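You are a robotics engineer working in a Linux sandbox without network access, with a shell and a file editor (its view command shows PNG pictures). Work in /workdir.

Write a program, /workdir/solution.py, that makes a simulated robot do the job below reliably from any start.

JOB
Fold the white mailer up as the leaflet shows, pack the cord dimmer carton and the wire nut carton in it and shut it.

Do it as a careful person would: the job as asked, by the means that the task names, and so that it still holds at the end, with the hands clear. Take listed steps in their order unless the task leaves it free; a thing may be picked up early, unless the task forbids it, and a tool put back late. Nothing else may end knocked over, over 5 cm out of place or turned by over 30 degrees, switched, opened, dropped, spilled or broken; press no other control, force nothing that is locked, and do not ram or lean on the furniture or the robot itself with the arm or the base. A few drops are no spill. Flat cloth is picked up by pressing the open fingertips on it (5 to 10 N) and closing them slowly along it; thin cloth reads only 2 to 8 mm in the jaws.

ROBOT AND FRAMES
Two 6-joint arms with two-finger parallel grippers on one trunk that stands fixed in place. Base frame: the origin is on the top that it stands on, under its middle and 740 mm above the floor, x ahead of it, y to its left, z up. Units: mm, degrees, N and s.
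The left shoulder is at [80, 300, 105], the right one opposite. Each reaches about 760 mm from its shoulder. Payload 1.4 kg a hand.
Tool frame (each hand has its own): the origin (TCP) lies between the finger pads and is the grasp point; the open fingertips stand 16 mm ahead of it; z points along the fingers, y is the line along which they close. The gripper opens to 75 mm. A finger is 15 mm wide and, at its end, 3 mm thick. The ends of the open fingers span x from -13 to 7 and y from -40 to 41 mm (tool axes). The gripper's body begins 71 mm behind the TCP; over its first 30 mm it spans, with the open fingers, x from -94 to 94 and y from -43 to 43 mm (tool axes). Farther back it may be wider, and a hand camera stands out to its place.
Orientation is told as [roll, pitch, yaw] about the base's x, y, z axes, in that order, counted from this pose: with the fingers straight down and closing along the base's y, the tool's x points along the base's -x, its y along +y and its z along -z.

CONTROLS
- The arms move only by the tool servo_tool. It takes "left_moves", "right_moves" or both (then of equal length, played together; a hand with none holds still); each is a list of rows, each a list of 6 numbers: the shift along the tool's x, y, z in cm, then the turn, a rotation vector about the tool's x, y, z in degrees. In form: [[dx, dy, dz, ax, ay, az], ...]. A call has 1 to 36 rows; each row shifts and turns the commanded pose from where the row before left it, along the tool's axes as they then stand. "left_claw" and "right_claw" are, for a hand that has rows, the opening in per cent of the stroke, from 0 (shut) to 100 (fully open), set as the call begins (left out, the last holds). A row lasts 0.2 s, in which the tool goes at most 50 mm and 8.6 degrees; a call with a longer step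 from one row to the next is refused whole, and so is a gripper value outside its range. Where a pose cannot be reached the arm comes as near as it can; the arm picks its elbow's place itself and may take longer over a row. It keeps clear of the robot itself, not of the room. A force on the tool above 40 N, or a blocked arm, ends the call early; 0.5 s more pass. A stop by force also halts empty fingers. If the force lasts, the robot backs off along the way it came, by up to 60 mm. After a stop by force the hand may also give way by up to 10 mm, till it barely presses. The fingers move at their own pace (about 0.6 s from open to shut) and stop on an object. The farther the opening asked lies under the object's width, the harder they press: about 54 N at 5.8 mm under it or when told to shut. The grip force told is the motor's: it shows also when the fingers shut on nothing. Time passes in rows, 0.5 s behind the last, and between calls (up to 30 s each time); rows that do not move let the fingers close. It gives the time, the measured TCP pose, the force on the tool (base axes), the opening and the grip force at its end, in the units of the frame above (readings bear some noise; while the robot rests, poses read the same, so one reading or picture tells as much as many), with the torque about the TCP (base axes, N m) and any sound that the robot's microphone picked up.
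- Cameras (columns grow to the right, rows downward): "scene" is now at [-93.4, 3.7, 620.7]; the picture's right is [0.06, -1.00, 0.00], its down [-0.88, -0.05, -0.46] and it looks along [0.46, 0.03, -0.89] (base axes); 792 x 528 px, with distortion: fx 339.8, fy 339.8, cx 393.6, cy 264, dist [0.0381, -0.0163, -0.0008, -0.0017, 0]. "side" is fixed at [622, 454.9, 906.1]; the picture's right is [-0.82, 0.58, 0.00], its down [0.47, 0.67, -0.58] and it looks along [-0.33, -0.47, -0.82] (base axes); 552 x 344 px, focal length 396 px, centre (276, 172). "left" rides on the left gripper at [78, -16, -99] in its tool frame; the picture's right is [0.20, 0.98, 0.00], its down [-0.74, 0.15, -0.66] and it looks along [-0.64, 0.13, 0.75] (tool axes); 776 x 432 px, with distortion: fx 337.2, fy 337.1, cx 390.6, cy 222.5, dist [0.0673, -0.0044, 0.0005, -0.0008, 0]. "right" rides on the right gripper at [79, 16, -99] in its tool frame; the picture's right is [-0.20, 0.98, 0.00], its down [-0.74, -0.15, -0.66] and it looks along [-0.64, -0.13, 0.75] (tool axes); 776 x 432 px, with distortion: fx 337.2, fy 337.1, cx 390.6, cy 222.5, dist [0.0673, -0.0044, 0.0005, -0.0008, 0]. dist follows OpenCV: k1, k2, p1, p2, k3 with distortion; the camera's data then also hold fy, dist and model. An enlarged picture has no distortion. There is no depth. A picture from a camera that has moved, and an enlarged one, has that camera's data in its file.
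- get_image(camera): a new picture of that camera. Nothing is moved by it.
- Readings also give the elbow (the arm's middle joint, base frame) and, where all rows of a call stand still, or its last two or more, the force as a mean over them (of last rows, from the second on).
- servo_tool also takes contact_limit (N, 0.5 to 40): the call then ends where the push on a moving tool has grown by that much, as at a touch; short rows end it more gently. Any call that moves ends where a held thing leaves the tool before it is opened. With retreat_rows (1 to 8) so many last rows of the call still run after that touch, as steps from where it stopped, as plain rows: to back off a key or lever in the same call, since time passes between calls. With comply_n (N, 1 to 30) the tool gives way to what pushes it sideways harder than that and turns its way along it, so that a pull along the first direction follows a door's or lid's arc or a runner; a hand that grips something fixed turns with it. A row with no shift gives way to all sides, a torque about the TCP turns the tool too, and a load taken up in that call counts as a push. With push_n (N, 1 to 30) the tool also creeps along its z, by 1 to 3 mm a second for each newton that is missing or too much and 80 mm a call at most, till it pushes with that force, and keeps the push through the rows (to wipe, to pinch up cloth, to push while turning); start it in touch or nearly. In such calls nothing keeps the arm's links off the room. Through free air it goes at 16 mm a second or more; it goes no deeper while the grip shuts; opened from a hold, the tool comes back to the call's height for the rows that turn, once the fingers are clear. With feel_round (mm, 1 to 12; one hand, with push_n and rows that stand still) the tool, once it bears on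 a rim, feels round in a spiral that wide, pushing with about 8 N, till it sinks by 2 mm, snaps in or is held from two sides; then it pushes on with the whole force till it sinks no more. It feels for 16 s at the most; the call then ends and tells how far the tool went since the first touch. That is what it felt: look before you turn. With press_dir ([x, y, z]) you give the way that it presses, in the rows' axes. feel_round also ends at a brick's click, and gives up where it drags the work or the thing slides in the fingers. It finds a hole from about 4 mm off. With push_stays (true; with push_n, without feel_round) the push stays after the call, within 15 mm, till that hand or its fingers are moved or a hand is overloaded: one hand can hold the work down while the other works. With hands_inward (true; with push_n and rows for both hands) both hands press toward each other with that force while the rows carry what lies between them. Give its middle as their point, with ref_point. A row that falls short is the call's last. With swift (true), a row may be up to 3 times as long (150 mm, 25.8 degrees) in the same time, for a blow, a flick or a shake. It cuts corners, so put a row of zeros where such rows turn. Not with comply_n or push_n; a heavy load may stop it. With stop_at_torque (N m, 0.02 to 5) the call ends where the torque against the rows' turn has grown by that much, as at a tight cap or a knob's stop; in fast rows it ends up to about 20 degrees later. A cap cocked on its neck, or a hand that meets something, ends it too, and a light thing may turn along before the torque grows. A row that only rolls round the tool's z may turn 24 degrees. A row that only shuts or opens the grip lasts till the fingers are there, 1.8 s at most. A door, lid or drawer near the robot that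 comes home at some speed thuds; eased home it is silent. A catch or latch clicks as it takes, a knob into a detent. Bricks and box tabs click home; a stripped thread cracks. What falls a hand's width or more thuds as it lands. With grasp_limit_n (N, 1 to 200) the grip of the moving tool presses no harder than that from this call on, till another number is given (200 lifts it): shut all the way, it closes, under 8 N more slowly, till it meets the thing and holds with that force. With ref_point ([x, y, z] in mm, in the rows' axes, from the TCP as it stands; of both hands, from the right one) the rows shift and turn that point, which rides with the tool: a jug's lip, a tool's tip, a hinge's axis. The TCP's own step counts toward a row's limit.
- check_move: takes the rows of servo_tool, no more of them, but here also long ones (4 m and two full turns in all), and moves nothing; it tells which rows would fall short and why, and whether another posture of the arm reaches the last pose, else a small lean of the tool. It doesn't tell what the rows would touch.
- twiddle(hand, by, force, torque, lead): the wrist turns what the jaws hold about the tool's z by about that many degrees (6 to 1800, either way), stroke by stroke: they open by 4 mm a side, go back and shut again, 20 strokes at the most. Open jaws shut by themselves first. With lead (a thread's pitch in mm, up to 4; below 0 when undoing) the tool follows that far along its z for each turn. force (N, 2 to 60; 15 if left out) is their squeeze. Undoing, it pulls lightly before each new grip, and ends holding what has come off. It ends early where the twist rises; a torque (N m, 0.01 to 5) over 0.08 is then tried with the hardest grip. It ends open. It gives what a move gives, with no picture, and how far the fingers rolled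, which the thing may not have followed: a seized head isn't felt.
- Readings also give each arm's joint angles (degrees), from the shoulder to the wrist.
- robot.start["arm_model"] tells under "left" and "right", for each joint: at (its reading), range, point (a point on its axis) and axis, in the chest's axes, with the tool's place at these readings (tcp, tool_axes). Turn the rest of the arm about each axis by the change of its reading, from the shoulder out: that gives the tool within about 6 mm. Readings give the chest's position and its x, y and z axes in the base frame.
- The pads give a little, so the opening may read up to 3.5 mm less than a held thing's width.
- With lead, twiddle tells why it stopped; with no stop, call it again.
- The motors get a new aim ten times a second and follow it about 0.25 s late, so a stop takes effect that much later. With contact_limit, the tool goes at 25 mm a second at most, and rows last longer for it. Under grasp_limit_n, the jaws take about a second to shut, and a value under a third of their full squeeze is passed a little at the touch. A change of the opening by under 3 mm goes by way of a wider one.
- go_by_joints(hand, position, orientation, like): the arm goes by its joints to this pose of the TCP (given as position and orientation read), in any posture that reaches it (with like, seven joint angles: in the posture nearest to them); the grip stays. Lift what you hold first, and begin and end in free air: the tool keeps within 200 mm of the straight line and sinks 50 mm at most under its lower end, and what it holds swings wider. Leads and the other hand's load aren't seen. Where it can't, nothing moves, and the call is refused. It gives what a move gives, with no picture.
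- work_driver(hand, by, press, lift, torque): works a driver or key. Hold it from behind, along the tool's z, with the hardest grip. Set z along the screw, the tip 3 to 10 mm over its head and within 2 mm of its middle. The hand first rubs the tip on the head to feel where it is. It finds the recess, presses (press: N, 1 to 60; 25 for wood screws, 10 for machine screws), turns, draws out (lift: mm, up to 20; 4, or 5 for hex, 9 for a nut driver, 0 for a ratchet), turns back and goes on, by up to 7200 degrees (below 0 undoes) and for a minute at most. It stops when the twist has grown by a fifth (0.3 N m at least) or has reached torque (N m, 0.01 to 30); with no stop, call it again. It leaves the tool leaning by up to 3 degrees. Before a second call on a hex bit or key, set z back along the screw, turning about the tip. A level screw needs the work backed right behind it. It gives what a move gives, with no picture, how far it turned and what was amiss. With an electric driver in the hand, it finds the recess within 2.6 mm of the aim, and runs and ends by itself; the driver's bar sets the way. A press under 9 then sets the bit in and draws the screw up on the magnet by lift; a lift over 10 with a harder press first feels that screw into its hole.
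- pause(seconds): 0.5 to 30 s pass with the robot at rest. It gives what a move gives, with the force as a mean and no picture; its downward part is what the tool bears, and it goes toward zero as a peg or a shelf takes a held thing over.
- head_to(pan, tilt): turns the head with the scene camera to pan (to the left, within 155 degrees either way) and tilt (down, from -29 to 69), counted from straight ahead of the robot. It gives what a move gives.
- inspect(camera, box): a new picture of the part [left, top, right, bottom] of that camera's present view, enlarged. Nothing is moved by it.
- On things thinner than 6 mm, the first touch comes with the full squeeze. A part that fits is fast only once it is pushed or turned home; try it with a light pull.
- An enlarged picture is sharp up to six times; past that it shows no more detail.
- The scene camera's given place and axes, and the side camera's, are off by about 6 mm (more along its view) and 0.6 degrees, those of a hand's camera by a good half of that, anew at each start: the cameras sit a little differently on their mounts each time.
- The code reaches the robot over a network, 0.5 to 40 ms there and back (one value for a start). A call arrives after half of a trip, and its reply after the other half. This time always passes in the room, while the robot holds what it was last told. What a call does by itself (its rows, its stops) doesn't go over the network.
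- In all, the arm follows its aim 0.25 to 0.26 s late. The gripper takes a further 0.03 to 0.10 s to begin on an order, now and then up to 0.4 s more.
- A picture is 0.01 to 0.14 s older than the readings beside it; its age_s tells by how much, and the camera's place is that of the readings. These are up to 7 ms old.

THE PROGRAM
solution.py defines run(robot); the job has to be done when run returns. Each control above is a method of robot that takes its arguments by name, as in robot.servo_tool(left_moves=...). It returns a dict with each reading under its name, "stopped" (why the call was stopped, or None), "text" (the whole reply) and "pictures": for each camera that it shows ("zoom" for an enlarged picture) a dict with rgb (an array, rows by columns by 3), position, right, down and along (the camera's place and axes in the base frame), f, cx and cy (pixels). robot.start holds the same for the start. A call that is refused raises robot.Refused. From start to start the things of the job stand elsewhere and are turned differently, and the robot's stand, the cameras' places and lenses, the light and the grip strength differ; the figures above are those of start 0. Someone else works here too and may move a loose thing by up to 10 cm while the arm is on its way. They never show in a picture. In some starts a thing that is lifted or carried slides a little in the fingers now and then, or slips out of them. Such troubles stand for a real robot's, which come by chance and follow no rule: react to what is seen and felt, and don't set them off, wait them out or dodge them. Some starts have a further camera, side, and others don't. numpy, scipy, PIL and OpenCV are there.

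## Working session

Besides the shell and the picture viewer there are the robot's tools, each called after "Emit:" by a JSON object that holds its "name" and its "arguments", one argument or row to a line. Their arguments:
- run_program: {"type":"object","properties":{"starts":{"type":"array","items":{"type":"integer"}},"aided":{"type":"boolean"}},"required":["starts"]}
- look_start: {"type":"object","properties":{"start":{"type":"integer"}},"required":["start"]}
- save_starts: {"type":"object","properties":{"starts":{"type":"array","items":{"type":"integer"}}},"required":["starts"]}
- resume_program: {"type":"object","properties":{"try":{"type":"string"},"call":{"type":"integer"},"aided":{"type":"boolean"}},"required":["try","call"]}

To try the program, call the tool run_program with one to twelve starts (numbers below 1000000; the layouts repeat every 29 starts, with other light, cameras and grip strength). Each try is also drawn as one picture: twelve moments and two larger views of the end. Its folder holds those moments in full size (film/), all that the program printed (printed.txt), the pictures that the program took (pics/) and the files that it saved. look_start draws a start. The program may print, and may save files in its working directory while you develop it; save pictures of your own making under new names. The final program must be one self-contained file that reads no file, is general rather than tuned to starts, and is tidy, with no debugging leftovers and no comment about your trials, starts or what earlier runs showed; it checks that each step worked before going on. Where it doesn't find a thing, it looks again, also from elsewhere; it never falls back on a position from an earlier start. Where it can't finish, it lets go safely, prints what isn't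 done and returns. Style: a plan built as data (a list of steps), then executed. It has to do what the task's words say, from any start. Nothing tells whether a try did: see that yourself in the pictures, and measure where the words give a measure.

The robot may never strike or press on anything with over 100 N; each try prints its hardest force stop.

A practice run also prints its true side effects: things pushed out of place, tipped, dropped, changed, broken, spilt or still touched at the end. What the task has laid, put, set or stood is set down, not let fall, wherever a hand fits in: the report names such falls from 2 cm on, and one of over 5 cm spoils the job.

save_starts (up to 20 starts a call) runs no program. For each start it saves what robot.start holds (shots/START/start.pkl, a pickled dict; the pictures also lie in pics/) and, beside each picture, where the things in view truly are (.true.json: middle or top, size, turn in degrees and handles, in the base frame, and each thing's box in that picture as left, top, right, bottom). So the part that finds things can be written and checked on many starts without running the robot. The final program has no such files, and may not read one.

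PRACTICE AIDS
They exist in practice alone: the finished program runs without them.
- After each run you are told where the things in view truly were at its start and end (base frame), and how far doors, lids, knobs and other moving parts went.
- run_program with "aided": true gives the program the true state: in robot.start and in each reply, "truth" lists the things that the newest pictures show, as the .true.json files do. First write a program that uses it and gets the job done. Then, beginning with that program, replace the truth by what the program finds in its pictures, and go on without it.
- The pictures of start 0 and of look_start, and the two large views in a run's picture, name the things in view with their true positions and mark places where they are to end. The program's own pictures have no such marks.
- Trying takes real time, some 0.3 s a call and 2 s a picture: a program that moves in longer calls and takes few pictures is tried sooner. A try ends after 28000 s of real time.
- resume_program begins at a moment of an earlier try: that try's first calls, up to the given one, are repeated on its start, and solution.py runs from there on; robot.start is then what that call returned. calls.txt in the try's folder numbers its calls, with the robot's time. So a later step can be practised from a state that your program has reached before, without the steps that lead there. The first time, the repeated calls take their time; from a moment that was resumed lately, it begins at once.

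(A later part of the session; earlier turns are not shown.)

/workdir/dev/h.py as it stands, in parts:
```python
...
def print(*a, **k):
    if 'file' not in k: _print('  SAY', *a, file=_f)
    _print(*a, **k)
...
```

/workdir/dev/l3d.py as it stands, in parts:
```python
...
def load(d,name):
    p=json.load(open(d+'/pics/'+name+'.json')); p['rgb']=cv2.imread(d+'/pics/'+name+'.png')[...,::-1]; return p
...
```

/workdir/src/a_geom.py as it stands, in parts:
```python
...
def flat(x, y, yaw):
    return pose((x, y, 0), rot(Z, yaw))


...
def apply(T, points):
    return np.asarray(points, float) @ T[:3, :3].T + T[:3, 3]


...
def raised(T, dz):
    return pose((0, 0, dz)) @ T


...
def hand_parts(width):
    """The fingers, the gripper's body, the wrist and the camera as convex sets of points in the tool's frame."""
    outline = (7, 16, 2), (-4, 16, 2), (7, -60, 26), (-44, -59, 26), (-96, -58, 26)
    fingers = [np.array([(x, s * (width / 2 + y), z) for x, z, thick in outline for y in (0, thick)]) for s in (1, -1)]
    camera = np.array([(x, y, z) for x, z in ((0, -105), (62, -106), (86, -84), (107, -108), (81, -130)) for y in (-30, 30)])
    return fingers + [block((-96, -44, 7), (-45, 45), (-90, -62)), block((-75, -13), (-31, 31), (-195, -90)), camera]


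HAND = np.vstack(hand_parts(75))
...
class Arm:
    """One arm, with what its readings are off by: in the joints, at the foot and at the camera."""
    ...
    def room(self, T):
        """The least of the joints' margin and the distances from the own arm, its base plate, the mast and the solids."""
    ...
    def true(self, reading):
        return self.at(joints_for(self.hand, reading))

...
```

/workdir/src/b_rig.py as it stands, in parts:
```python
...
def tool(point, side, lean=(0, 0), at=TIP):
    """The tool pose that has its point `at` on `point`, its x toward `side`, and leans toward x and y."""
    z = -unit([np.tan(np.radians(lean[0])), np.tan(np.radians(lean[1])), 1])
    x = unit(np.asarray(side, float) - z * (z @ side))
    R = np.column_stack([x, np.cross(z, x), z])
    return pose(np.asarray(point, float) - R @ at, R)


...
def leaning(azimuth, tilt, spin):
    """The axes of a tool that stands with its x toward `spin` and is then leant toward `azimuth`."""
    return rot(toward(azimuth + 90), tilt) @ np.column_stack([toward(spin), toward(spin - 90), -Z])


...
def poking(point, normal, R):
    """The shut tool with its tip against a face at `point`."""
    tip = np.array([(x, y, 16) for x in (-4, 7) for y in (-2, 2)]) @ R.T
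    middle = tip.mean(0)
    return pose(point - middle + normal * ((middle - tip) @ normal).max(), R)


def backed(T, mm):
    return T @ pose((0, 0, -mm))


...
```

```bash
cd /workdir && cat src/a_geom.py && diff <(cat bak/src_090/g_ready.py) src/g_ready.py; cat dev/dry5.py dev/l3o.py dev/l3h.py
```

```text
import itertools
import re
from collections import Counter, namedtuple
from contextlib import contextmanager, suppress
from functools import cached_property

import cv2
import numpy as np
from scipy.optimize import least_squares
from scipy.spatial import ConvexHull
from scipy.spatial.distance import cdist
from scipy.spatial.transform import Rotation


class Trouble(Exception):
    """A step did not go as it should."""


class Stuck(Exception):
    """The job cannot go on."""


# ---------------------------------------------------------------- poses

X, Y, Z = np.eye(3)


def unit(v):
    v = np.asarray(v, float)
    return v / np.linalg.norm(v)


def pose(p=(0, 0, 0), R=np.eye(3)):
    T = np.eye(4)
    T[:3, :3], T[:3, 3] = R, p
    return T


def rot(axis, degrees):
    return cv2.Rodrigues(unit(axis) * np.radians(degrees))[0]


def turn(point, axis, degrees):
    """The turn about a line."""
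    R = rot(axis, degrees)
    return pose(np.asarray(point, float) - R @ point, R)


def twist(x):
    return pose(x[:3], cv2.Rodrigues(np.radians(x[3:6]))[0])


def untwist(T):
    return np.r_[T[:3, 3], np.degrees(cv2.Rodrigues(T[:3, :3])[0][:, 0])]


def flat(x, y, yaw):
    return pose((x, y, 0), rot(Z, yaw))


def yaw_of(T):
    return np.degrees(np.arctan2(T[1, 0], T[0, 0]))


def inv(T):
    return pose(-T[:3, :3].T @ T[:3, 3], T[:3, :3].T)


def apply(T, points):
    return np.asarray(points, float) @ T[:3, :3].T + T[:3, 3]


def gap(A, B):
    """Millimetres and degrees between two poses."""
    d = untwist(inv(A) @ B)
    return np.linalg.norm(d[:3]), np.linalg.norm(d[3:])


def line(A, B, mm=30, deg=7):
    """Poses from A (left out) to B, at most mm and deg apart."""
    d, a = gap(A, B)
    n = max(1, int(np.ceil(max(d / mm, a / deg))))
    step = untwist(inv(A) @ B)
    return [A @ twist(step * (i + 1) / n) for i in range(n)]


def raised(T, dz):
    return pose((0, 0, dz)) @ T


def block(x, y, z):
    return np.array(list(itertools.product(x, y, z)), float)


def distance(points, a, b):
    """How near the points come to the stretch from a to b."""
    points, way = points - a, np.subtract(b, a)
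    return np.linalg.norm(points - np.outer(np.clip(points @ way / (way @ way + 1e-9), 0, 1), way), axis=1).min()


# ---------------------------------------------------------------- arm kinematics

SIDE = {'left': 1, 'right': -1}
OTHER = {'left': 'right', 'right': 'left'}
LOW = np.array([-148, -88, 30, -88, 2, -118.])
HIGH = np.array([173, 118, 175, 88, 178, 118.])
STIFFNESS = np.array([300, 400, 300, 14, 14, 8.5]) * 1000
SAG = np.array([0, 1.3, 0, 7, 5, 0]) / 1000
MAST = (0, 0, 0), (-160, 0, 540)
PLATE = np.array([35, 100, 3])
UPPER, FORE, FORE_BEND, WRIST, HAND_Z, HAND_X = 264.0, 252.25, 13.76, 74.0, 166.3, 44.0


def joints_for(hand, T):
    """The joint angles for a tool pose; the elbow's is below its range if the pose is too far."""
    s, R = SIDE[hand], T[:3, :3]
    wrist = T[:3, 3] - HAND_Z * R[:, 2] - HAND_X * R[:, 0] - [60, 300 * s, 105]
    swing = np.arctan2(wrist[1], wrist[0])
    out = np.array([np.cos(swing), np.sin(swing), 0])
    across = np.array([-out[1], out[0], 0])
    pitch = (np.arctan2(R[:, 2] @ out, R[2, 2]) + np.pi / 4) % (2 * np.pi) - np.pi / 4
    r, z = wrist @ out - 20 - WRIST * np.sin(pitch), wrist[2] - WRIST * np.cos(pitch)
    c = (r * r + z * z - UPPER ** 2 - FORE ** 2) / (2 * UPPER * FORE)
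    bend = np.arccos(np.clip(c, -1, 1))
    shoulder = np.arctan2(r, z) - np.arctan2(FORE * np.sin(bend), UPPER + FORE * np.cos(bend))
    elbow = bend + np.radians(FORE_BEND)
    back = np.sin(pitch) * Z - np.cos(pitch) * out
    roll = np.arctan2(R[:, 1] @ back, -R[:, 0] @ back)
    tilt = np.pi / 2 + s * np.arcsin(np.clip(R[:, 2] @ across, -1, 1))
    return np.degrees([-s * swing, shoulder, elbow, pitch - shoulder - elbow, tilt, -s * roll])


def links(hand, q):
    """The frames from the arm's foot to its tool."""
    s = SIDE[hand]
    frames = [pose((60, 300 * s, 105), rot(Z, -s * q[0]))]
    for p, axis, angle in (((20, 0, 0), Y, q[1]), ((0, 0, UPPER), Y, q[2] - FORE_BEND),
                           ((0, 0, FORE), Y, q[3] + FORE_BEND), ((0, 0, WRIST), X, -s * (q[4] - 90)),
                           ((0, 0, 0), Z, -s * q[5]), ((HAND_X, 0, HAND_Z), Z, 0)):
        frames.append(frames[-1] @ pose(p, rot(axis, angle)))
    return frames


def sag(q):
    """How far the hand's weight bends each joint beyond its reading."""
    upper, fore, pitch, tilt = np.radians([q[1], q[1] + q[2] - FORE_BEND, q[1:4].sum(), q[4] - 90])
    wrist = (WRIST + 76 * np.cos(tilt)) * np.sin(pitch)
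    reach = UPPER * np.sin(upper) + FORE * np.sin(fore) + wrist
    return SAG * [0, reach, 0, wrist, 76 * np.sin(tilt) * np.cos(pitch), 0]


def read_pose(reply, hand):
    R = Rotation.from_euler('xyz', reply[hand + '_orientation'], degrees=True).as_matrix()
    return pose(reply[hand + '_position'], R @ np.diag([-1., 1., -1.]))


def hand_parts(width):
    """The fingers, the gripper's body, the wrist and the camera as convex sets of points in the tool's frame."""
    outline = (7, 16, 2), (-4, 16, 2), (7, -60, 26), (-44, -59, 26), (-96, -58, 26)
    fingers = [np.array([(x, s * (width / 2 + y), z) for x, z, thick in outline for y in (0, thick)]) for s in (1, -1)]
    camera = np.array([(x, y, z) for x, z in ((0, -105), (62, -106), (86, -84), (107, -108), (81, -130)) for y in (-30, 30)])
    return fingers + [block((-96, -44, 7), (-45, 45), (-90, -62)), block((-75, -13), (-31, 31), (-195, -90)), camera]


HAND = np.vstack(hand_parts(75))
HAND_HULLS = [ConvexHull(part).equations for part in hand_parts(75)]


class Arm:
    """One arm, with what its readings are off by: in the joints, at the foot and at the camera."""

    def __init__(self, hand):
        self.hand, self.foot = hand, np.array([60, 300 * SIDE[hand], 0])
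        self.errors = np.zeros((3, 6))
        self.solids, self.hemmed_in = [], False  # boxes in the room to keep off; whether they keep it from parking

    def joints(self, T):
        q = joints_for(self.hand, inv(twist(self.errors[1])) @ T) - self.errors[0]
        return q - sag(q - sag(q))

    def at(self, q):
        return twist(self.errors[1]) @ links(self.hand, q + sag(q) + self.errors[0])[-1]

    def margin(self, T):
        q = self.joints(T)
        return min((q - LOW).min(), (HIGH - q).min())

    def within(self, T):
        """T, or if it lies just beyond the joints' ranges, the nearest pose that does not."""
        if self.margin(T) > 0.5:
            return T
        near = self.at(least_squares(lambda q: untwist(inv(T) @ self.at(q)) * [3, 3, 3, 1, 1, 1],
                                     np.clip(self.joints(T), LOW + 1, HIGH - 1), bounds=(LOW + 0.5, HIGH - 0.5)).x)
        if np.greater(gap(T, near), (3, 8)).any():
            raise Trouble('a pose is out of the %s arm\'s reach' % self.hand)
        return near

    def room(self, T):
        """The least of the joints' margin and the distances from the own arm, its base plate, the mast and the solids."""
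        q, points = self.joints(T), apply(T, HAND)
        frames = links(self.hand, q)
        shoulder, elbow = (F[:3, 3] for F in frames[1:3])
        motor = apply(frames[3], [(-75, 0, 74)])
        plate = np.linalg.norm(np.maximum(abs(points - self.foot) - PLATE, 0), axis=1).min()
        solids = [(abs(P - middle) - half).max(1).min() - spare
                  for middle, half in self.solids for P, spare in ((points, 20), (np.vstack([motor, elbow]), 55))]
        return min((q - LOW).min(), (HIGH - q).min(), distance(points, self.foot, self.foot + 125 * Z) - 66, plate - 10,
                   distance(points, shoulder, elbow) - 45, distance(points, *MAST) - 50, distance(motor, *MAST) - 85, *solids)

    def parking(self, swung):
        return parked(self.hand, 0 if self.solids else swung)

    def between(self, A, B):
        """Poses from A (left out) to B, joint by joint."""
        a, b = self.joints(A), self.joints(B)
        for n in itertools.count(max(1, int(abs(b - a).max() / 12))):
            path = [self.at(a + (b - a) * k / n) for k in range(n + 1)]
            if all(np.less(gap(P, Q), (42, 8)).all() for P, Q in zip(path, path[1:])):
                return path[1:]

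    def along(self, A, B, bulge=0):
        """Poses from A (left out) to B that keep the hand's height and its lean, on a curve round the arm's foot."""
        path, (a, b) = self.between(A, B), (apply(T, TIP)[2] for T in (A, B))
        shares = np.linspace(0, 1, len(path) + 1)[1:]
        return [pose(unit((T[:3, 3] - self.foot) * [1, 1, 0]) * bulge * np.sin(np.pi * share))
                @ raised(T, a + (b - a) * share - apply(T, TIP)[2]) for share, T in zip(shares, path)]

    def clearance(self, path):
        """How well the hand keeps clear of the table and the robot on this path; below zero it does not."""
        low = [apply(T, HAND)[:, 2].min() for T in path]
        return min(min(low) - min(low[0] - 6, low[-1] - 6, 30), min(map(self.room, path)) + 10)

    def true(self, reading):
        return self.at(joints_for(self.hand, reading))

    def reading(self, T):
        return links(self.hand, self.joints(T))[-1]

    def loaded(self, T, force, at=(1, 0, 16)):
        """Where to aim so that the soft joints rest at T while the tool's point `at` exerts this force."""
        q, point = self.joints(T), apply(T, at)
        slope = np.array([apply(self.at(q + 0.01 * e), at) - point for e in np.eye(6)]) / np.radians(0.01)
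        return self.at(q + np.degrees(slope @ force / STIFFNESS))
5a6
> EASY_REACH = 500
17c18
<     if gap(job.box, WORK)[0] > 340 or gap(job.box, WORK)[1] > 100:
---
>     if gap(job.box, WORK)[0] > 340:
23,24d23
<     job.park(45)
<     job.view()
37c36
<         for T in viewpoints(job.arm[hand], blank, count + 2 - agree[hand], len(calibration.blanks)):
---
>         for T in viewpoints(job.arm[hand], job.arm[OTHER[hand]], blank, count + 2 - agree[hand], len(calibration.blanks)):
59c58
<     job.home = flat(min(job.table_edge - 58, 285), 0, 180)
---
>     job.home = job.aside @ flat(min(job.table_edge - 58, 285), 0, 180)
106,107c105,106
<     """Draws a carton that lies too near the robot for any grip into the open, under a fingertip. Gives its new place."""
<     arm, (length, width, height) = job.arm[hand], CARTONS[name].size
---
>     """Draws a carton that lies too near or too far for any grip into the open, under a fingertip. Gives its new place."""
>     arm, (length, width, height), shut = job.arm[hand], CARTONS[name].size, np.vstack(hand_parts(0))
110a110
>               - max(np.linalg.norm(goal[:3, 3] - arm.foot) - EASY_REACH, 0) / 2
116,117c116,117
<                    for point in points for tilt in (20, 35) for spin in range(0, 360, 30)]
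<         for T in sorted(touches, key=arm.room, reverse=True)[:10]:
---
>                    for point in points for tilt in (20, 35, 50) for spin in range(0, 360, 30)]
>         for T in sorted((T for T in touches if apply(T, shut)[:, 2].min() > height - 1), key=arm.room, reverse=True)[:10]:
128,130c128,133
< def take(job, name, place):
<     """Grips a carton, after a look from close by. Gives the hand, its grip and whether that is straight."""
<     hand = 'left' if place[1, 3] > 0 else 'right'
---
> def by_nearness(place):
>     return sorted(SIDE, key=lambda hand: -SIDE[hand] * place[1, 3])
> 
> 
> def take(job, hand, name, place):
>     """Grips a carton, after a look from close by. Gives the grip and whether that is straight."""
149c152
<                 return hand, grip, straight
---
>                 return grip, straight
181,182c184,185
<     for x in (job.home[0, 3], 310):
<         cv2.circle(free, map_cells((x, 0)).tolist(), 230 // MAP_STEP, 0, -1)
---
>     for middle in (job.home[:2, 3], (310, 0)):
>         cv2.circle(free, map_cells(middle).tolist(), 230 // MAP_STEP, 0, -1)
189,190c192,193
<     spots = np.array([flat(x, y * SIDE[arm.hand], yaw)
<                       for x, y, yaw in itertools.product(range(-30, 330, 10), range(120, 560, 10), range(0, 180, 15))])
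---
>     grid = itertools.product(range(-30, 460, 10), range(120, 560, 10), range(0, 180, 15))
>     spots = np.array([flat(x, y * SIDE[arm.hand], yaw) for x, y, yaw in grid if x < 330 or y > 300 and x < job.table_edge - 100])
196a200,209
> def put_aside(job, name, place):
>     for hand in by_nearness(place):
>         spots = list(itertools.islice(free_places(job, job.arm[hand], name, place), 150))
>         if spots:
>             grip, _ = take(job, hand, name, place)
>             set_down(job, name, hand, grip, spots)
>             return
>     raise Trouble('there is no free place for the %s' % name)
> 
> 
202,205c215,226
<         return
<     spots = free_places(job, job.arm['left' if place[1, 3] > 0 else 'right'], name, place)
<     hand, grip, _ = take(job, name, place)
<     set_down(job, name, hand, grip, itertools.islice(spots, 150))
---
>     else:
>         put_aside(job, name, place)
> 
> 
> def bring_near(job, name):
>     """Fetches a carton that lies far out, before the box hides it."""
>     place = job.find_carton(name)
>     if np.linalg.norm(place[:3, 3] - job.arm[by_nearness(place)[0]].foot) < EASY_REACH:
>         job.cartons[name] = place
>     else:
>         survey(job)
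>         put_aside(job, name, place)
209c230
<     """For both hands, a pose on the blank that has room all along its path."""
---
>     """For both hands, a pose on the blank that has room all along its path; None if there is no such pair."""
210a232
>     points = (0, 118), (0, 180), (82, 108), (85, 55), (-85, 108), (-85, 55), (-170, 55), (-245, -30)
213,214c235
<         for point, spin in itertools.product(((0, 118), (0, 180), (82, 108), (85, 55), (-85, 108), (-85, 55), (-170, 55)),
<                                              range(0, 360, 30)):
---
>         for point, spin in itertools.product(points, range(0, 360, 30)):
221,223c242
<     if not pairs:
<         raise Trouble('the hands cannot both reach the blank')
<     return max(pairs, key=lambda pair: pair[0])[1]
---
>     return max(pairs, key=lambda pair: pair[0], default=(0, None))[1]
227,228c246,247
<     """Draws the blank under both hands' fingertips to where it is folded."""
<     for _ in range(3):
---
>     """Draws the blank under both hands' fingertips to where it is folded; by stages, if they cannot follow it all the way."""
>     for _ in range(6):
232,233c251,258
<         path = [job.box] + line(job.box, WORK, 12, 3)
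<         holds = press_points(job, path)
---
>         way = [job.box] + line(job.box, WORK, 12, 3)
>         for stages in (1, 2, 3):
>             path = way[:len(way) // stages + 1]
>             holds = press_points(job, path)
>             if holds:
>                 break
>         else:
>             raise Trouble('the hands cannot both reach the blank')
240,242c265,267
<         job.go_both({h: raised(WORK @ T, -sink[h]) for h, T in holds.items()})
<         job.go_both({h: raised(WORK @ T, 50) for h, T in holds.items()})
<         job.box = WORK
---
>         job.box = path[-1]
>         job.go_both({h: raised(job.box @ T, -sink[h]) for h, T in holds.items()})
>         job.go_both({h: raised(job.box @ T, 50) for h, T in holds.items()})
import sys; sys.argv=['x']; exec(open('/workdir/dev/dry2.py').read().split("if __name__")[0])
DY=float(os.environ.get('DY',-30))
def setup(j):
    j.stand=Stand('left',flat(431,191,13),flat(795,205,0)); j.aside=flat(0,DY,0)
    j.arm['left'].solids=[((0,940,0),(2000,500,2000)),((795,205,133),STAND)]
    d=pickle.load(open(sorted(glob.glob('/workdir/runs/092_start32/views/*_stand.pkl'))[5],'rb'))
    Job.map_table(j,View(d['picture'],d['reply']))
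    j.bare0=j.bare.copy()
    j.robot.T['left']=parked('left'); j.aim['left']=parked('left')
_pp=press_points
def press_points(job,path):
    h=_pp(job,path); print('   press',path[-1][:2,3].round(),round(yaw_of(path[-1])),h and {k:(T[:2,3].round(),round(yaw_of(T))) for k,T in h.items()}); return h
_do=draw_out
def draw_out(job,hand,name,place):
    P=_do(job,hand,name,place); print('   drawn',P[:2,3].round()); job.C[name]=P; return P
_sv=survey
def survey(job):
    job.bare[(150-345//5):,(600+150)//5:(600+620)//5]|=job.table_top()[(150-345//5):,(600+150)//5:(600+620)//5]>0; _sv(job)
names=[s.what for s in PLAN]; k=names.index('pack the cord dimmer carton'); e=names.index('shut the lid')
f=dry(3,[Step('setup',setup)]+PLAN[2:k+2+4]+[Step('x', lambda j: j.look({'lid': 5, 'flap': 40, 'back': 91}))]+PLAN[e:e+3],True)
pickle.dump(f.track, open('/tmp/track3.pkl', 'wb'))
P={}
for h,T,w,step in f.track:
    if h=='left':
        fr=links(h,joints_for(h,T)); P.setdefault(step,[]).append((fr[2][1,3],apply(fr[3],[(-75,0,74)])[0,1],apply(T,np.vstack(hand_parts(w)))[:,1].max()))
for k,v in P.items():
    m=np.max(v,0)
    if m[0]>365 or m[1]>365 or m[2]>408: print('%-42s elbow %d motor %d hand %d'%(k,*m))
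exec(open('/workdir/dev/L.py').read())
arm=Arm('left'); arm.solids=[((0,950,0),(2000,500,2000))]
face=np.insert(on_face(np.linspace(-210,210,85),np.linspace(0,297,60)),3,1,axis=1).T
own,away=flat(431,191,13),flat(800,230,0)
def ok(T): return min(arm.room(T),arm.room(backed(T,80)),backed(T,80)[0,3]-270)>4
for u in (-165,-140,-110,-80,-40):
  for k in (.3,.6,1,1.6):
    g=pointing(on_face([u],[262])[0],SLOPE-k*X,-SLOPE)
    c=[round((H@inv(g)@face).max(0).min()) for H in HAND_HULLS[2:]]
    P=[own]+line(own,away,15,2); G=[K@pose(12*Y)@g for K in P]
    print(u,k,'clear',c,''.join('#' if ok(T) else '.' for T in G),'elbow y',[int(links('left',arm.joints(backed(G[0],b)))[2][1,3]) for b in (0,80)],'wrist',links('left',arm.joints(backed(G[0],80)))[3][:2,3].round())

_ss = spot_stand
def spot_stand(job, view, hand, place, radius):
    P = _ss(job, view, hand, place, radius); t = _S['truth'].get('mailer leaflet'); keep(job, view, 'stand', guess=place)
    log('  STAND', hand, None if P is None else (P[:2, 3].round(), round(yaw_of(P))), np.round(job.dbg, 2).tolist(), t and (t['centre'], t['yaw'], t['tilt'])); return P
```

```bash
cd /workdir && for f in a_geom b_rig c_card d_see e_cal f_job h_fold i_shut j_plan; do echo "== $f"; diff bak/src_090/$f.py src/$f.py; done; ls runs | tail -5; ls runs/$(ls runs | tail -1)
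```

```text
== a_geom
105c105
< LOW = np.array([-148, -88, 2, -88, 2, -118.])
---
> LOW = np.array([-148, -88, 30, -88, 2, -118.])
130,133c130
<     q = np.degrees([-s * swing, shoulder, elbow, pitch - shoulder - elbow, tilt, -s * roll])
<     if abs(c) > 1:
<         q[2] = -100
<     return q
---
>     return np.degrees([-s * swing, shoulder, elbow, pitch - shoulder - elbow, tilt, -s * roll])
177a175
>         self.solids, self.hemmed_in = [], False  # boxes in the room to keep off; whether they keep it from parking
201c199
<         """The least of the joints' margin and the hand's distance from its own arm, its base plate and the mast."""
---
>         """The least of the joints' margin and the distances from the own arm, its base plate, the mast and the solids."""
206a205,206
>         solids = [(abs(P - middle) - half).max(1).min() - spare
>                   for middle, half in self.solids for P, spare in ((points, 20), (np.vstack([motor, elbow]), 55))]
208c208,211
<                    distance(points, shoulder, elbow) - 45, distance(points, *MAST) - 50, distance(motor, *MAST) - 85)
---
>                    distance(points, shoulder, elbow) - 45, distance(points, *MAST) - 50, distance(motor, *MAST) - 85, *solids)
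> 
>     def parking(self, swung):
>         return parked(self.hand, 0 if self.solids else swung)
== b_rig
== c_card
== d_see
== e_cal
54c54
< def viewpoints(arm, blank, count, seed):
---
> def viewpoints(arm, idle, blank, count, seed):
62,63c62
<     home, idle = parked(arm.hand, 45), OTHER[arm.hand]
<     other = [F[:3, 3] for F in links(idle, joints_for(idle, parked(idle, 45)))]
---
>     home, other = arm.parking(45), [F[:3, 3] for F in links(idle.hand, joints_for(idle.hand, idle.parking(45)))]
== f_job
6a7
> Stand = namedtuple('Stand', 'hand own_place place')
24,25c25,26
<         self.wide, self.cartons = None, {}
<         self.table_edge, self.home = None, None
---
>         self.wide, self.cartons, self.stand = None, {}, None
>         self.table_edge, self.home, self.aside = None, None, np.eye(4)
34c35
<         routes = [[self.goal(hand)] + [parked(hand, swung) for swung in by] + [T] for by in ((), (0,), (45,))]
---
>         routes = [[self.goal(hand)] + [arm.parking(swung) for swung in by] + [T] for by in ((), (0,), (45,))]
51c52,53
<         targets = {h: parked(h, swung) for h in SIDE if gap(self.goal(h), parked(h, swung))[0] > 15}
---
>         targets = {h: arm.parking(swung) for h, arm in self.arm.items()
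>                    if not arm.hemmed_in and gap(self.goal(h), arm.parking(swung))[0] > 15}
166a169,170
>             if self.arm[hand].room(T) < 0:
>                 continue
== h_fold
90c90
<     job.play({'left': [carrying(K, 0, 80) for K in line(job.box, flat(322, -5, -4), 12, 4)]})
---
>     job.play({'left': [carrying(K, 0, 80) for K in line(job.box, job.aside @ flat(322, -5, -4), 12, 4)]})
== i_shut
15c15,17
<         hand, grip, straight = take(job, name, job.find_carton(name))
---
>         place = job.find_carton(name)
>         hand = by_nearness(place)[0]
>         grip, straight = take(job, hand, name, place)
102c104
<         return job.on('left', F @ pointing((-245.6, -48, 1.5), toward(240), toward(330)))
---
>         return job.on(hand, F @ pointing((-245.6, -48, 1.5), toward(240), toward(330)))
103a106
>     hand = 'right' if job.arm['left'].solids else 'left'
105,107c108,110
<     with wall_held(job, 'left', backed(first, 50), 44):
<         job.go('left', first)
<         pinch(job, 'left', 'flap')
---
>     with wall_held(job, hand, backed(first, 50), 44):
>         job.go(hand, first)
>         pinch(job, hand, 'flap')
109,110c112,113
<         job.go('left', *[at(*knot) for knot in knots], deg=6)
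<         release(job, 'left', 30, 50)
---
>         job.go(hand, *[at(*knot) for knot in knots], deg=6)
>         release(job, hand, 30, 50)
== j_plan
8a9
>     Step('slide the leaflet out of the way', slide_stand_away),
13a15
>     *[Step('bring the %s within reach' % name, bring_near, (name,)) for name in CARTONS],
28c30,32
<     Step('press the lid home', press_lid, (), {'lid': (91, 85)})]
---
>     Step('press the lid home', press_lid, (), {'lid': (91, 85)}),
>     Step('push the box off the place of the leaflet', push_box_aside),
>     Step('put the leaflet back', slide_stand_back)]
094_start32
094_start61
095_start3
095_start32
095_start90
calls.txt
film
film.png
log.txt
pics
printed.txt
solution.py
views
```

```bash
cd /workdir && cat runs/095_start3/printed.txt | tail -60 | cut -c1-220; ls shots | tr '\n' ' ' | cut -c1-600; python3 -c "
import json
for s in (3,32,61,90):
    try:
        import glob
        for f in glob.glob('shots/%d/pics/*scene.true.json'%s):
            d=json.load(open(f)); print(s,[(t.get('name'),t.get('middle') or t.get('centre'),t.get('yaw',t.get('turn'))) for t in (d if isinstance(d,list) else d.get('things',d))])
    except Exception as e: print(s,e)
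"
```

```text
bring the cord dimmer carton within reach: the cord dimmer carton is not in the fingers; trying again
bring the cord dimmer carton within reach: the cord dimmer carton is not in the fingers; trying again
The mailer is folded, packed and shut.
0 1 10 106 11 113 12 122 123 125 13 135 14 142 15 151 152 154 16 164 17 171 18 19 2 20 21 22 23 24 25 26 27 28 3 4 5 6 64 65 67 7 77 8 84 9 93 94 96 
3 [('white mailer', [398.0, -248.0, 2.0], -4.0), ('cord dimmer carton', [732.0, -126.0, 9.0], -37.0), ('white mailer inside', None, -4.0), ('wire nut carton', [155.0, -43.0, 9.0], 110.0), ('white mailer front wall', [393.0, -330.0, 2.0], None), ('mailer leaflet', [431.0, 191.0, 133.0], 13.0), ('white mailer right front ear', [500.0, -336.0, 2.0], None), ('white mailer left front ear', [286.0, -322.0, 2.0], None), ('white mailer right outer wall', [518.0, -255.0, 2.0], None), ('white mailer back wall', [404.0, -165.0, 2.0], None), ('white mailer left outer wall', [278.0, -240.0, 2.0], None), ('white mailer right wall top', [553.0, -258.0, 2.0], None), ('white mailer left wall top', [244.0, -238.0, 2.0], None), ('white mailer right back ear', [511.0, -173.0, 2.0], None), ('white mailer left back ear', [296.0, -159.0, 2.0], None), ('white mailer right inner wall', [587.0, -260.0, 2.0], None)]
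```

View /workdir/runs/095_start3/film.png

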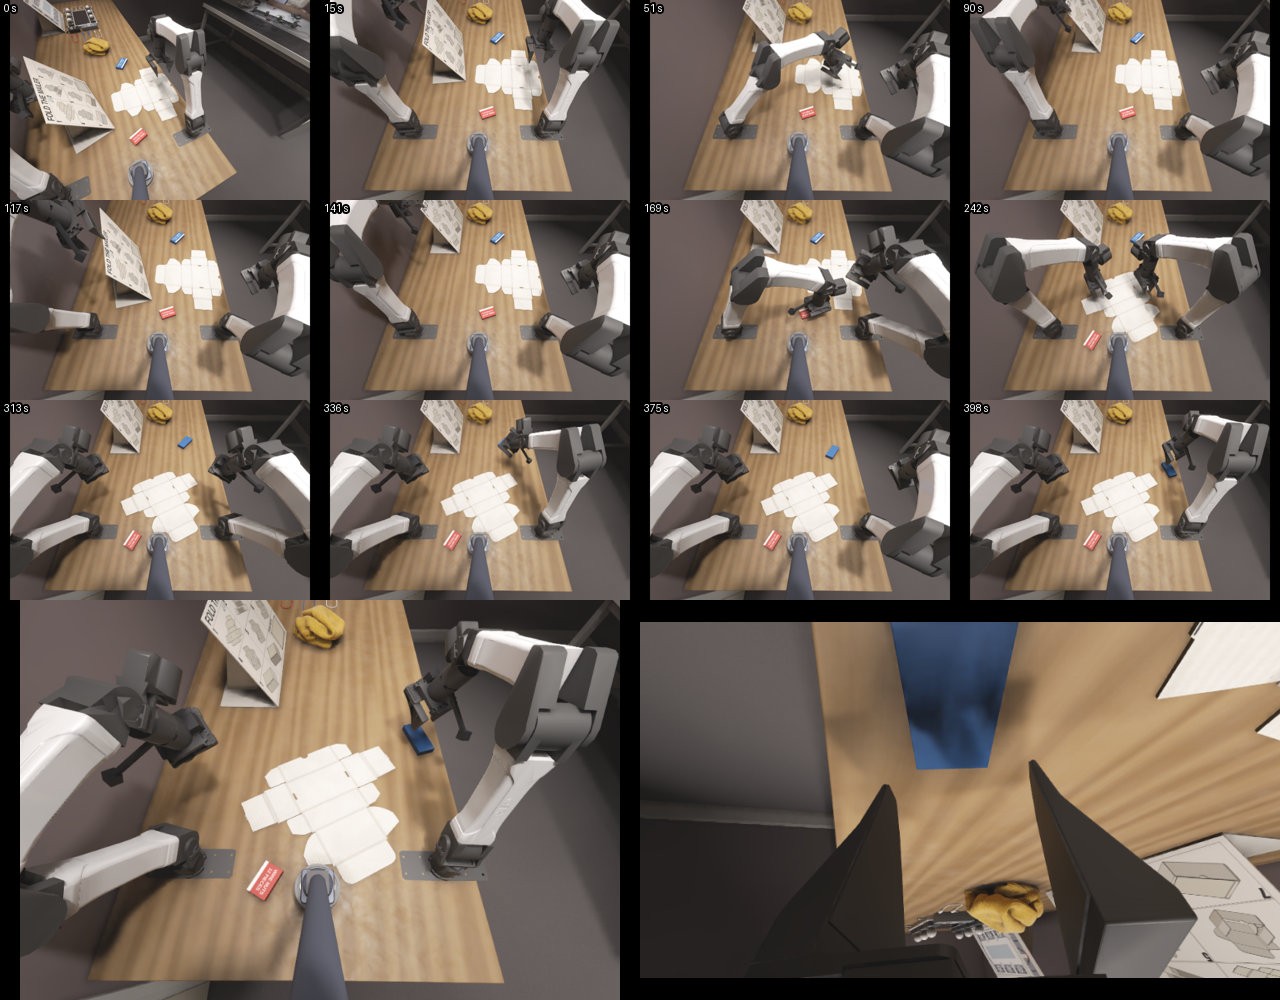

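```bash
cd /workdir && cat dev/L.py && cat > dev/l3p.py <<'E'
exec(open('/workdir/dev/L.py').read())
arm=Arm('right'); place=flat(738,-123,-37)
print('touches')
shut=np.vstack(hand_parts(0))
for pt in ((-40,-10),(-40,10),(-35,0),(-30,0),(-20,0),(0,0)):
  for tilt in (20,35,42,50):
    best=[]
    for az in (180,200,220):
      for spin in range(0,360,30):
        T=poking(apply(place,(*pt,18)),Z,leaning(az,tilt,spin))
        if apply(T,shut)[:,2].min()>17: best.append((round(min(arm.room(T),arm.room(backed(T,40))),1),round(arm.room(raised(T,40)),1),az,spin))
    print(pt,tilt,max(best))
print('grips')
res=[]
for shift in (-40,-33,-20,0):
  for skew in (0,15,30):
    for lean in (0,22,35,45,55):
      for ly in (0,-15,15):
        for s in (1,-1):
          for sg in (1,-1):
            g=flat(shift,0,skew)@tool((0,0,5),s*X,(sg*lean,ly)); T=place@g
            low=apply(T,HAND)[:,2].min()
            res.append((round(min(arm.room(T),arm.room(backed(T,55))),1),round(arm.room(raised(T,55)),1),shift,skew,sg*lean,ly,s,round(low,1)))
for r in sorted(res,reverse=True)[:60]: print(r)
E
python3 dev/l3p.py
```

```text
import pickle,json,glob,time,os
for f in sorted(glob.glob('/workdir/src/[a-j]_*.py')): exec(open(f).read())
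np.set_printoptions(precision=2,suppress=True,linewidth=200)
def stack(M,ang): return np.array([M@F for F in folded(ang).values()])
def overlay(view,box,angles,sc=1,camera=None):
    camera=view.pose if camera is None else camera; frames=placed_panels(box,angles)
    im=view.rgb[...,::-1].astype('u1').copy(); im[view.free<.5]//=2
    im=cv2.resize(im,None,fx=sc,fy=sc)
    panel,points,out=open_rims(apply(inv(box),camera[:3,3]),angles); uv=view.project(each(frames[panel],points),camera)
    for p in uv: cv2.circle(im,tuple(((p+.5)*sc*16-8).astype(int)),16,(0,0,255),-1,shift=4)
    return im
def montage(ims,n):
    H=max(i.shape[0] for i in ims);W=max(i.shape[1] for i in ims)
    ims=[np.pad(i,((0,H-i.shape[0]),(0,W-i.shape[1]),(0,0))) for i in ims]
    while len(ims)%n: ims.append(ims[0]*0)
    cv2.imwrite('/workdir/pics/t.png',np.vstack([np.hstack(ims[k:k+n]) for k in range(0,len(ims),n)]))
def truth(i):
    T={}
    for c in ('scene','side','left','right'):
        try:
            for t in json.load(open('/workdir/shots/%d/pics/000_%s.true.json'%(i,c)))['things']: T[t['name']]=t
        except Exception: pass
    return T
touches
(-40, -10) 20 (np.float64(-16.2), np.float64(-16.2), 220, 330)
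(-40, -10) 35 (np.float64(5.1), np.float64(-16.2), 200, 90)
(-40, -10) 42 (np.float64(19.0), np.float64(11.7), 220, 300)
(-40, -10) 50 (np.float64(32.5), np.float64(27.1), 200, 270)
(-40, 10) 20 (np.float64(-16.2), np.float64(-16.2), 220, 330)
(-40, 10) 35 (np.float64(-11.3), np.float64(-11.3), 200, 330)
(-40, 10) 42 (np.float64(14.8), np.float64(5.5), 200, 300)
(-40, 10) 50 (np.float64(23.5), np.float64(17.4), 200, 120)
(-35, 0) 20 (np.float64(-16.2), np.float64(-16.2), 220, 330)
(-35, 0) 35 (np.float64(-12.1), np.float64(-12.1), 200, 330)
(-35, 0) 42 (np.float64(18.7), np.float64(11.4), 200, 300)
(-35, 0) 50 (np.float64(26.2), np.float64(20.1), 200, 270)
(-30, 0) 20 (np.float64(-16.2), np.float64(-16.2), 220, 330)
(-30, 0) 35 (np.float64(-12.5), np.float64(-12.5), 200, 330)
(-30, 0) 42 (np.float64(17.4), np.float64(8.9), 200, 300)
(-30, 0) 50 (np.float64(24.5), np.float64(18.2), 200, 270)
(-20, 0) 20 (np.float64(-16.2), np.float64(-16.2), 220, 330)
(-20, 0) 35 (np.float64(-13.2), np.float64(-16.2), 200, 330)
(-20, 0) 42 (np.float64(13.0), np.float64(2.9), 200, 300)
(-20, 0) 50 (np.float64(21.0), np.float64(14.0), 200, 270)
(0, 0) 20 (np.float64(-16.2), np.float64(-16.2), 220, 330)
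(0, 0) 35 (np.float64(-16.2), np.float64(-16.2), 220, 330)
(0, 0) 42 (np.float64(0.7), np.float64(-16.2), 200, 300)
(0, 0) 50 (np.float64(18.5), np.float64(18.3), 180, 90)
grips
(np.float64(28.2), np.float64(20.3), -40, 30, -55, -15, -1, np.float64(-15.4))
(np.float64(25.9), np.float64(17.5), -33, 30, -55, -15, -1, np.float64(-15.4))
(np.float64(21.2), np.float64(11.6), -20, 30, -55, -15, -1, np.float64(-15.4))
(np.float64(19.1), np.float64(8.4), -40, 15, -55, -15, -1, np.float64(-15.4))
(np.float64(16.6), np.float64(4.8), -33, 15, -55, -15, -1, np.float64(-15.4))
(np.float64(15.6), np.float64(2.9), -40, 30, -55, 0, -1, np.float64(-10.7))
(np.float64(12.7), np.float64(-2.2), -33, 30, -55, 0, -1, np.float64(-10.7))
(np.float64(12.1), np.float64(-2.2), 0, 30, -55, -15, -1, np.float64(-15.4))
(np.float64(11.1), np.float64(-5.2), -20, 15, -55, -15, -1, np.float64(-15.4))
(np.float64(6.3), np.float64(-16.2), -20, 30, -55, 0, -1, np.float64(-10.7))
(np.float64(-1.6), np.float64(-16.2), 0, 15, -55, -15, -1, np.float64(-15.4))
(np.float64(-1.8), np.float64(-16.2), -40, 30, -45, -15, -1, np.float64(-9.2))
(np.float64(-2.8), np.float64(-10.4), -40, 0, -55, -15, 1, np.float64(-45.3))
(np.float64(-3.5), np.float64(-16.2), -33, 0, -55, -15, 1, np.float64(-45.3))
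(np.float64(-13.8), np.float64(-16.2), -33, 30, -45, -15, -1, np.float64(-9.2))
(np.float64(-16.1), np.float64(-16.1), -40, 15, -35, -15, 1, np.float64(-7.9))
(np.float64(-16.2), np.float64(-16.2), 0, 30, 0, 15, -1, np.float64(-5.2))
(np.float64(-16.2), np.float64(-16.2), 0, 30, 0, 15, -1, np.float64(-5.2))
(np.float64(-16.2), np.float64(-16.2), 0, 30, 0, 0, -1, np.float64(5.0))
(np.float64(-16.2), np.float64(-16.2), 0, 30, 0, 0, -1, np.float64(5.0))
(np.float64(-16.2), np.float64(-16.2), 0, 30, 0, -15, -1, np.float64(-5.2))
(np.float64(-16.2), np.float64(-16.2), 0, 30, 0, -15, -1, np.float64(-5.2))
(np.float64(-16.2), np.float64(-16.2), 0, 30, -22, 15, -1, np.float64(-7.3))
(np.float64(-16.2), np.float64(-16.2), 0, 30, -22, 0, -1, np.float64(2.8))
(np.float64(-16.2), np.float64(-16.2), 0, 30, -22, -15, -1, np.float64(-7.3))
(np.float64(-16.2), np.float64(-16.2), 0, 30, -35, 15, -1, np.float64(-8.5))
(np.float64(-16.2), np.float64(-16.2), 0, 30, -35, 0, -1, np.float64(1.6))
(np.float64(-16.2), np.float64(-16.2), 0, 30, -35, -15, -1, np.float64(-8.5))
(np.float64(-16.2), np.float64(-16.2), 0, 30, -45, 15, -1, np.float64(-9.2))
(np.float64(-16.2), np.float64(-16.2), 0, 30, -45, 0, -1, np.float64(0.8))
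(np.float64(-16.2), np.float64(-16.2), 0, 30, -45, -15, -1, np.float64(-9.2))
(np.float64(-16.2), np.float64(-16.2), 0, 30, -55, 15, -1, np.float64(-15.4))
(np.float64(-16.2), np.float64(-16.2), 0, 30, -55, 0, -1, np.float64(-10.7))
(np.float64(-16.2), np.float64(-16.2), 0, 15, 22, -15, -1, np.float64(-7.0))
(np.float64(-16.2), np.float64(-16.2), 0, 15, 0, 15, -1, np.float64(-5.2))
(np.float64(-16.2), np.float64(-16.2), 0, 15, 0, 15, -1, np.float64(-5.2))
(np.float64(-16.2), np.float64(-16.2), 0, 15, 0, 0, -1, np.float64(5.0))
(np.float64(-16.2), np.float64(-16.2), 0, 15, 0, 0, -1, np.float64(5.0))
(np.float64(-16.2), np.float64(-16.2), 0, 15, 0, -15, -1, np.float64(-5.2))
(np.float64(-16.2), np.float64(-16.2), 0, 15, 0, -15, -1, np.float64(-5.2))
(np.float64(-16.2), np.float64(-16.2), 0, 15, -22, 15, -1, np.float64(-7.3))
(np.float64(-16.2), np.float64(-16.2), 0, 15, -22, 0, -1, np.float64(2.8))
(np.float64(-16.2), np.float64(-16.2), 0, 15, -22, -15, -1, np.float64(-7.3))
(np.float64(-16.2), np.float64(-16.2), 0, 15, -35, 15, -1, np.float64(-8.5))
(np.float64(-16.2), np.float64(-16.2), 0, 15, -35, 0, -1, np.float64(1.6))
(np.float64(-16.2), np.float64(-16.2), 0, 15, -35, -15, -1, np.float64(-8.5))
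(np.float64(-16.2), np.float64(-16.2), 0, 15, -45, 15, -1, np.float64(-9.2))
(np.float64(-16.2), np.float64(-16.2), 0, 15, -45, 0, -1, np.float64(0.8))
(np.float64(-16.2), np.float64(-16.2), 0, 15, -45, -15, -1, np.float64(-9.2))
(np.float64(-16.2), np.float64(-16.2), 0, 15, -55, 15, -1, np.float64(-15.4))
(np.float64(-16.2), np.float64(-16.2), 0, 15, -55, 0, -1, np.float64(-10.7))
(np.float64(-16.2), np.float64(-16.2), 0, 0, 22, -15, -1, np.float64(-7.0))
(np.float64(-16.2), np.float64(-16.2), 0, 0, 0, 15, -1, np.float64(-5.2))
(np.float64(-16.2), np.float64(-16.2), 0, 0, 0, 15, -1, np.float64(-5.2))
(np.float64(-16.2), np.float64(-16.2), 0, 0, 0, 0, 1, np.float64(5.0))
(np.float64(-16.2), np.float64(-16.2), 0, 0, 0, 0, 1, np.float64(5.0))
(np.float64(-16.2), np.float64(-16.2), 0, 0, 0, 0, -1, np.float64(5.0))
(np.float64(-16.2), np.float64(-16.2), 0, 0, 0, 0, -1, np.float64(5.0))
(np.float64(-16.2), np.float64(-16.2), 0, 0, 0, -15, 1, np.float64(-5.2))
(np.float64(-16.2), np.float64(-16.2), 0, 0, 0, -15, 1, np.float64(-5.2))
```

```bash
cd /workdir && grep -n "" runs/095_start3/log.txt | tail -60 | cut -c1-200; sed -i 's/for u in (-165,-140,-110,-80,-40)/for u in (-185,-165,-140,-110,-80,-60,-40)/; s/for k in (.3,.6,1,1.6)/for k in (.55,.8,1,1.3,1.6)/' dev/l3o.py; python3 dev/l3o.py
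```

```text
316:   TEXT hardest press of base, trunk or arm so far: 54 N
317: 342.0 job.grip(hand, 0)                      r [ 180 -296   59] lag[ 1  1 -1] F1 w0.0 M(280 -9 2 27 t0) 
318:   TEXT hardest press of base, trunk or arm so far: 54 N
319: 347.9 job.reach({hand: raised(T, 40)})       r [ 302 -305   61] lag[ 0 -1  0] F3 w0.0 M(280 -9 2 27 t0) 
320:   TEXT hardest press of base, trunk or arm so far: 54 N
321: 349.1 job.go(hand, raised(T, 8), T, mm=16)   r [ 303 -305   23] lag[2 0 2] F1 w0.0 M(280 -9 2 27 t0) 
322:   MOVED cord dimmer carton [685.0, -178.0, 9.0] [592.0, -213.0, 9.0] -38.0 180
323:   TEXT hardest press of base, trunk or arm so far: 54 N
324: 351.5 job.go(hand, arm.loaded(T, -10 * Z), * r [ 199 -292   14] lag[38 -7 37] F9 w0.0 M(280 -9 2 27 t0) 
325:   TEXT hardest press of base, trunk or arm so far: 54 N
326: 352.8 job.go(hand, path[-1], raised(path[-1] r [ 203 -292   60] lag[ 1  1 -1] F1 w0.0 M(280 -9 2 27 t0) 
327:   TEXT hardest press of base, trunk or arm so far: 54 N
328: 354.4 job.grip(hand, 75)                     r [ 203 -292   61] lag[1 1 0] F0 w75.0 M(280 -9 2 27 t0) 
329:   TEXT hardest press of base, trunk or arm so far: 54 N
330: 359.5 job.reach({hand: raised(place @ grip,  r [ 198 -303   60] lag[2 1 0] F1 w75.0 M(280 -9 2 27 t0) 
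331:  SPOT right cord (array([ 612., -224.,    0.]), 149) (array([ 588., -220.,    9.]), -38.0)
332:   TEXT hardest press of base, trunk or arm so far: 54 N
333: 360.9 job.go(hand, raised(place @ grip, 35), r [ 188 -311   30] lag[2 0 3] F0 w75.0 M(280 -9 2 27 t0) 
334:   TEXT hardest press of base, trunk or arm so far: 54 N
335: 362.3 self.go(hand, T, strict=True, contact_ r [ 186 -311   18] lag[ 0  0 13] F17 w74.8 M(280 -9 2 27 t0) 
336:   TEXT hardest press of base, trunk or arm so far: 54 N
337: 367.2 job.grip(hand, 0, 22)                  r [ 198 -316   19] lag[12 -5 14] F11 w0.0 M(280 -9 2 27 t0) 
338:   TEXT hardest press of base, trunk or arm so far: 54 N
339: 368.1 self.go(hand, T, width=max(self.width( r [ 203 -315   22] lag[4 1 3] F1 w26.0 M(280 -9 2 27 t0) 
340:   TEXT hardest press of base, trunk or arm so far: 54 N
341: 369.7 self.go(hand, next((way for way in way r [ 173 -301   81] lag[ 1  1 -1] F2 w26.0 M(280 -9 2 27 t0) 
342:   TEXT hardest press of base, trunk or arm so far: 54 N
343: 372.3 self.park()                            r [-134 -253  150] lag[2 0 0] F1 w26.0 M(280 -9 2 27 t0) 
344:  SAY bring the cord dimmer carton within reach: the cord dimmer carton is not in the fingers; trying again
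345:  LOOK cpu0.9 box(278.4 -12.4 26.5) err(0.0 0.0 0.0) 
346:  SPOT scene cord (array([ 597., -224.,    0.]), 146) (array([ 590., -225.,    9.]), -31.0)
347:   TEXT hardest press of base, trunk or arm so far: 54 N
348: 375.2 job.park(swung)                        r [-255 -360  151] lag[ 2 -1  1] F1 w26.0 M(280 -9 2 27 t0) 
349:   TEXT hardest press of base, trunk or arm so far: 54 N
350: 377.1 job.park(swung)                        r [-136 -254  150] lag[0 0 0] F1 w26.0 M(280 -9 2 27 t0) 
351:   TEXT hardest press of base, trunk or arm so far: 54 N
352: 382.6 job.grip(hand, 75)                     r [-135 -254  150] lag[0 0 0] F1 w74.6 M(280 -9 2 27 t0) 
353:   TEXT hardest press of base, trunk or arm so far: 54 N
354: 386.6 job.reach({hand: raised(place @ grip,  r [ 196 -336   64] lag[ 5 -4  4] F2 w74.6 M(280 -9 2 27 t0) 
355:   TEXT hardest press of base, trunk or arm so far: 54 N
356: 387.4 ANCHOR                                 r [ 190 -332   59] lag[-1  0 -1] F3 w74.6 M(280 -9 2 27 t0) 
357:  SPOT right cord (array([ 600., -224.,    0.]), 142) (array([ 590., -225.,    9.]), -31.0)
358:   TEXT hardest press of base, trunk or arm so far: 54 N
359: 388.7 job.go(hand, raised(place @ grip, 35), r [ 192 -333   26] lag[-1 -1 -1] F3 w74.6 M(280 -9 2 27 t0) 
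360:   TEXT hardest press of base, trunk or arm so far: 54 N
361: 390.2 self.go(hand, T, strict=True, contact_ r [ 192 -333    5] lag[-2 -1  0] F3 w74.6 M(280 -9 2 27 t0) 
362:   TEXT hardest press of base, trunk or arm so far: 54 N
363: 392.3 job.grip(hand, 0, 22)                  r [ 193 -333    7] lag[ 0 -1  2] F4 w54.8 M(280 -9 2 27 t0) 
364:   MOVED cord dimmer carton [595.0, -213.0, 9.0] [447.0, -304.0, 24.0] 17.0 179
365:   TEXT hardest press of base, trunk or arm so far: 54 N
366: 394.1 job.play({hand: way}, strict=True)     r [  22 -342   22] lag[1 1 1] F2 w54.8 M(280 -9 2 27 t0) 
367:   MOVED cord dimmer carton [447.0, -304.0, 24.0] [447.0, -304.0, 9.0] 17.0 180
368:   TEXT hardest press of base, trunk or arm so far: 54 N
369: 395.3 self.go(hand, T, strict=True, contact_ r [  22 -341    6] lag[1 2 2] F1 w54.7 M(280 -9 2 27 t0) 
370:   TEXT hardest press of base, trunk or arm so far: 54 N
371: 396.7 job.grip(hand, job.width(hand) + 14)   r [  22 -341    6] lag[1 2 2] F1 w68.7 M(280 -9 2 27 t0) 
372:   TEXT hardest press of base, trunk or arm so far: 54 N
373: 397.6 job.go(hand, raised(goal, 55))         r [  21 -342   59] lag[ 0  0 -1] F2 w68.7 M(280 -9 2 27 t0) 
374:STEP 10 bring the wire nut carton within reach t=397.6
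375:  SAY The mailer is folded, packed and shut.
-185 0.55 clear [35, 63, 75] ......##########.......... elbow y [350, 343] wrist [ 88. 290.]
-185 0.8 clear [35, 63, 76] .......################... elbow y [387, 421] wrist [ 64. 295.]
-185 1 clear [36, 64, 78] .......################### elbow y [414, 444] wrist [ 65. 276.]
-185 1.3 clear [37, 65, 80] ........################## elbow y [442, 418] wrist [ 46. 222.]
-185 1.6 clear [38, 66, 83] ........################## elbow y [456, 395] wrist [ 20. 185.]
-165 0.55 clear [26, 54, 61] .....##########........... elbow y [336, 326] wrist [107. 289.]
-165 0.8 clear [23, 51, 60] ......################.... elbow y [367, 389] wrist [ 71. 292.]
-165 1 clear [21, 49, 61] ......###################. elbow y [392, 436] wrist [ 66. 290.]
-165 1.3 clear [21, 49, 62] .......################### elbow y [422, 444] wrist [ 64. 256.]
-165 1.6 clear [21, 49, 64] .......################### elbow y [441, 422] wrist [ 50. 213.]
-140 0.55 clear [23, 49, 44] ...###########............ elbow y [323, 313] wrist [131. 291.]
-140 0.8 clear [16, 41, 40] ....################...... elbow y [347, 356] wrist [ 88. 288.]
-140 1 clear [12, 35, 39] ....###################... elbow y [367, 402] wrist [ 72. 290.]
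-140 1.3 clear [6, 29, 39] .....##################### elbow y [394, 447] wrist [ 69. 282.]
-140 1.6 clear [1, 28, 40] .....##################### elbow y [415, 452] wrist [ 69. 258.]
-110 0.55 clear [23, 49, 24] .###########.............. elbow y [313, 304] wrist [160. 294.]
-110 0.8 clear [16, 41, 17] ..#################....... elbow y [329, 330] wrist [114. 287.]
-110 1 clear [12, 35, 14] ...##################..... elbow y [344, 363] wrist [ 92. 286.]
-110 1.3 clear [6, 29, 12] ...#####################.. elbow y [366, 413] wrist [ 77. 285.]
-110 1.6 clear [1, 24, 11] ...####################### elbow y [384, 444] wrist [ 73. 280.]
-80 0.55 clear [23, 49, 10] ###########............... elbow y [306, 300] wrist [190. 299.]
-80 0.8 clear [16, 41, -7] #################......... elbow y [317, 315] wrist [142. 288.]
-80 1 clear [12, 35, -12] .###################...... elbow y [328, 337] wrist [117. 284.]
-80 1.3 clear [6, 29, -14] .#####################.... elbow y [344, 375] wrist [ 95. 281.]
-80 1.6 clear [1, 24, -12] .#######################.. elbow y [359, 408] wrist [ 85. 280.]
-60 0.55 clear [23, 49, 10] #########................. elbow y [303, 299] wrist [209. 302.]
-60 0.8 clear [16, 41, -9] ################.......... elbow y [311, 309] wrist [161. 290.]
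-60 1 clear [12, 35, -20] ##################........ elbow y [319, 325] wrist [135. 285.]
-60 1.3 clear [6, 29, -19] #####################..... elbow y [333, 355] wrist [111. 280.]
-60 1.6 clear [1, 24, -20] #######################... elbow y [345, 385] wrist [ 98. 278.]
-40 0.55 clear [23, 49, 10] ########.................. elbow y [301, 298] wrist [229. 306.]
-40 0.8 clear [16, 41, -9] ##############............ elbow y [307, 304] wrist [181. 293.]
-40 1 clear [12, 35, -20] #################......... elbow y [313, 316] wrist [154. 286.]
-40 1.3 clear [6, 29, -19] ####################...... elbow y [324, 340] wrist [128. 280.]
-40 1.6 clear [1, 24, -20] #####################..... elbow y [334, 365] wrist [113. 276.]
```

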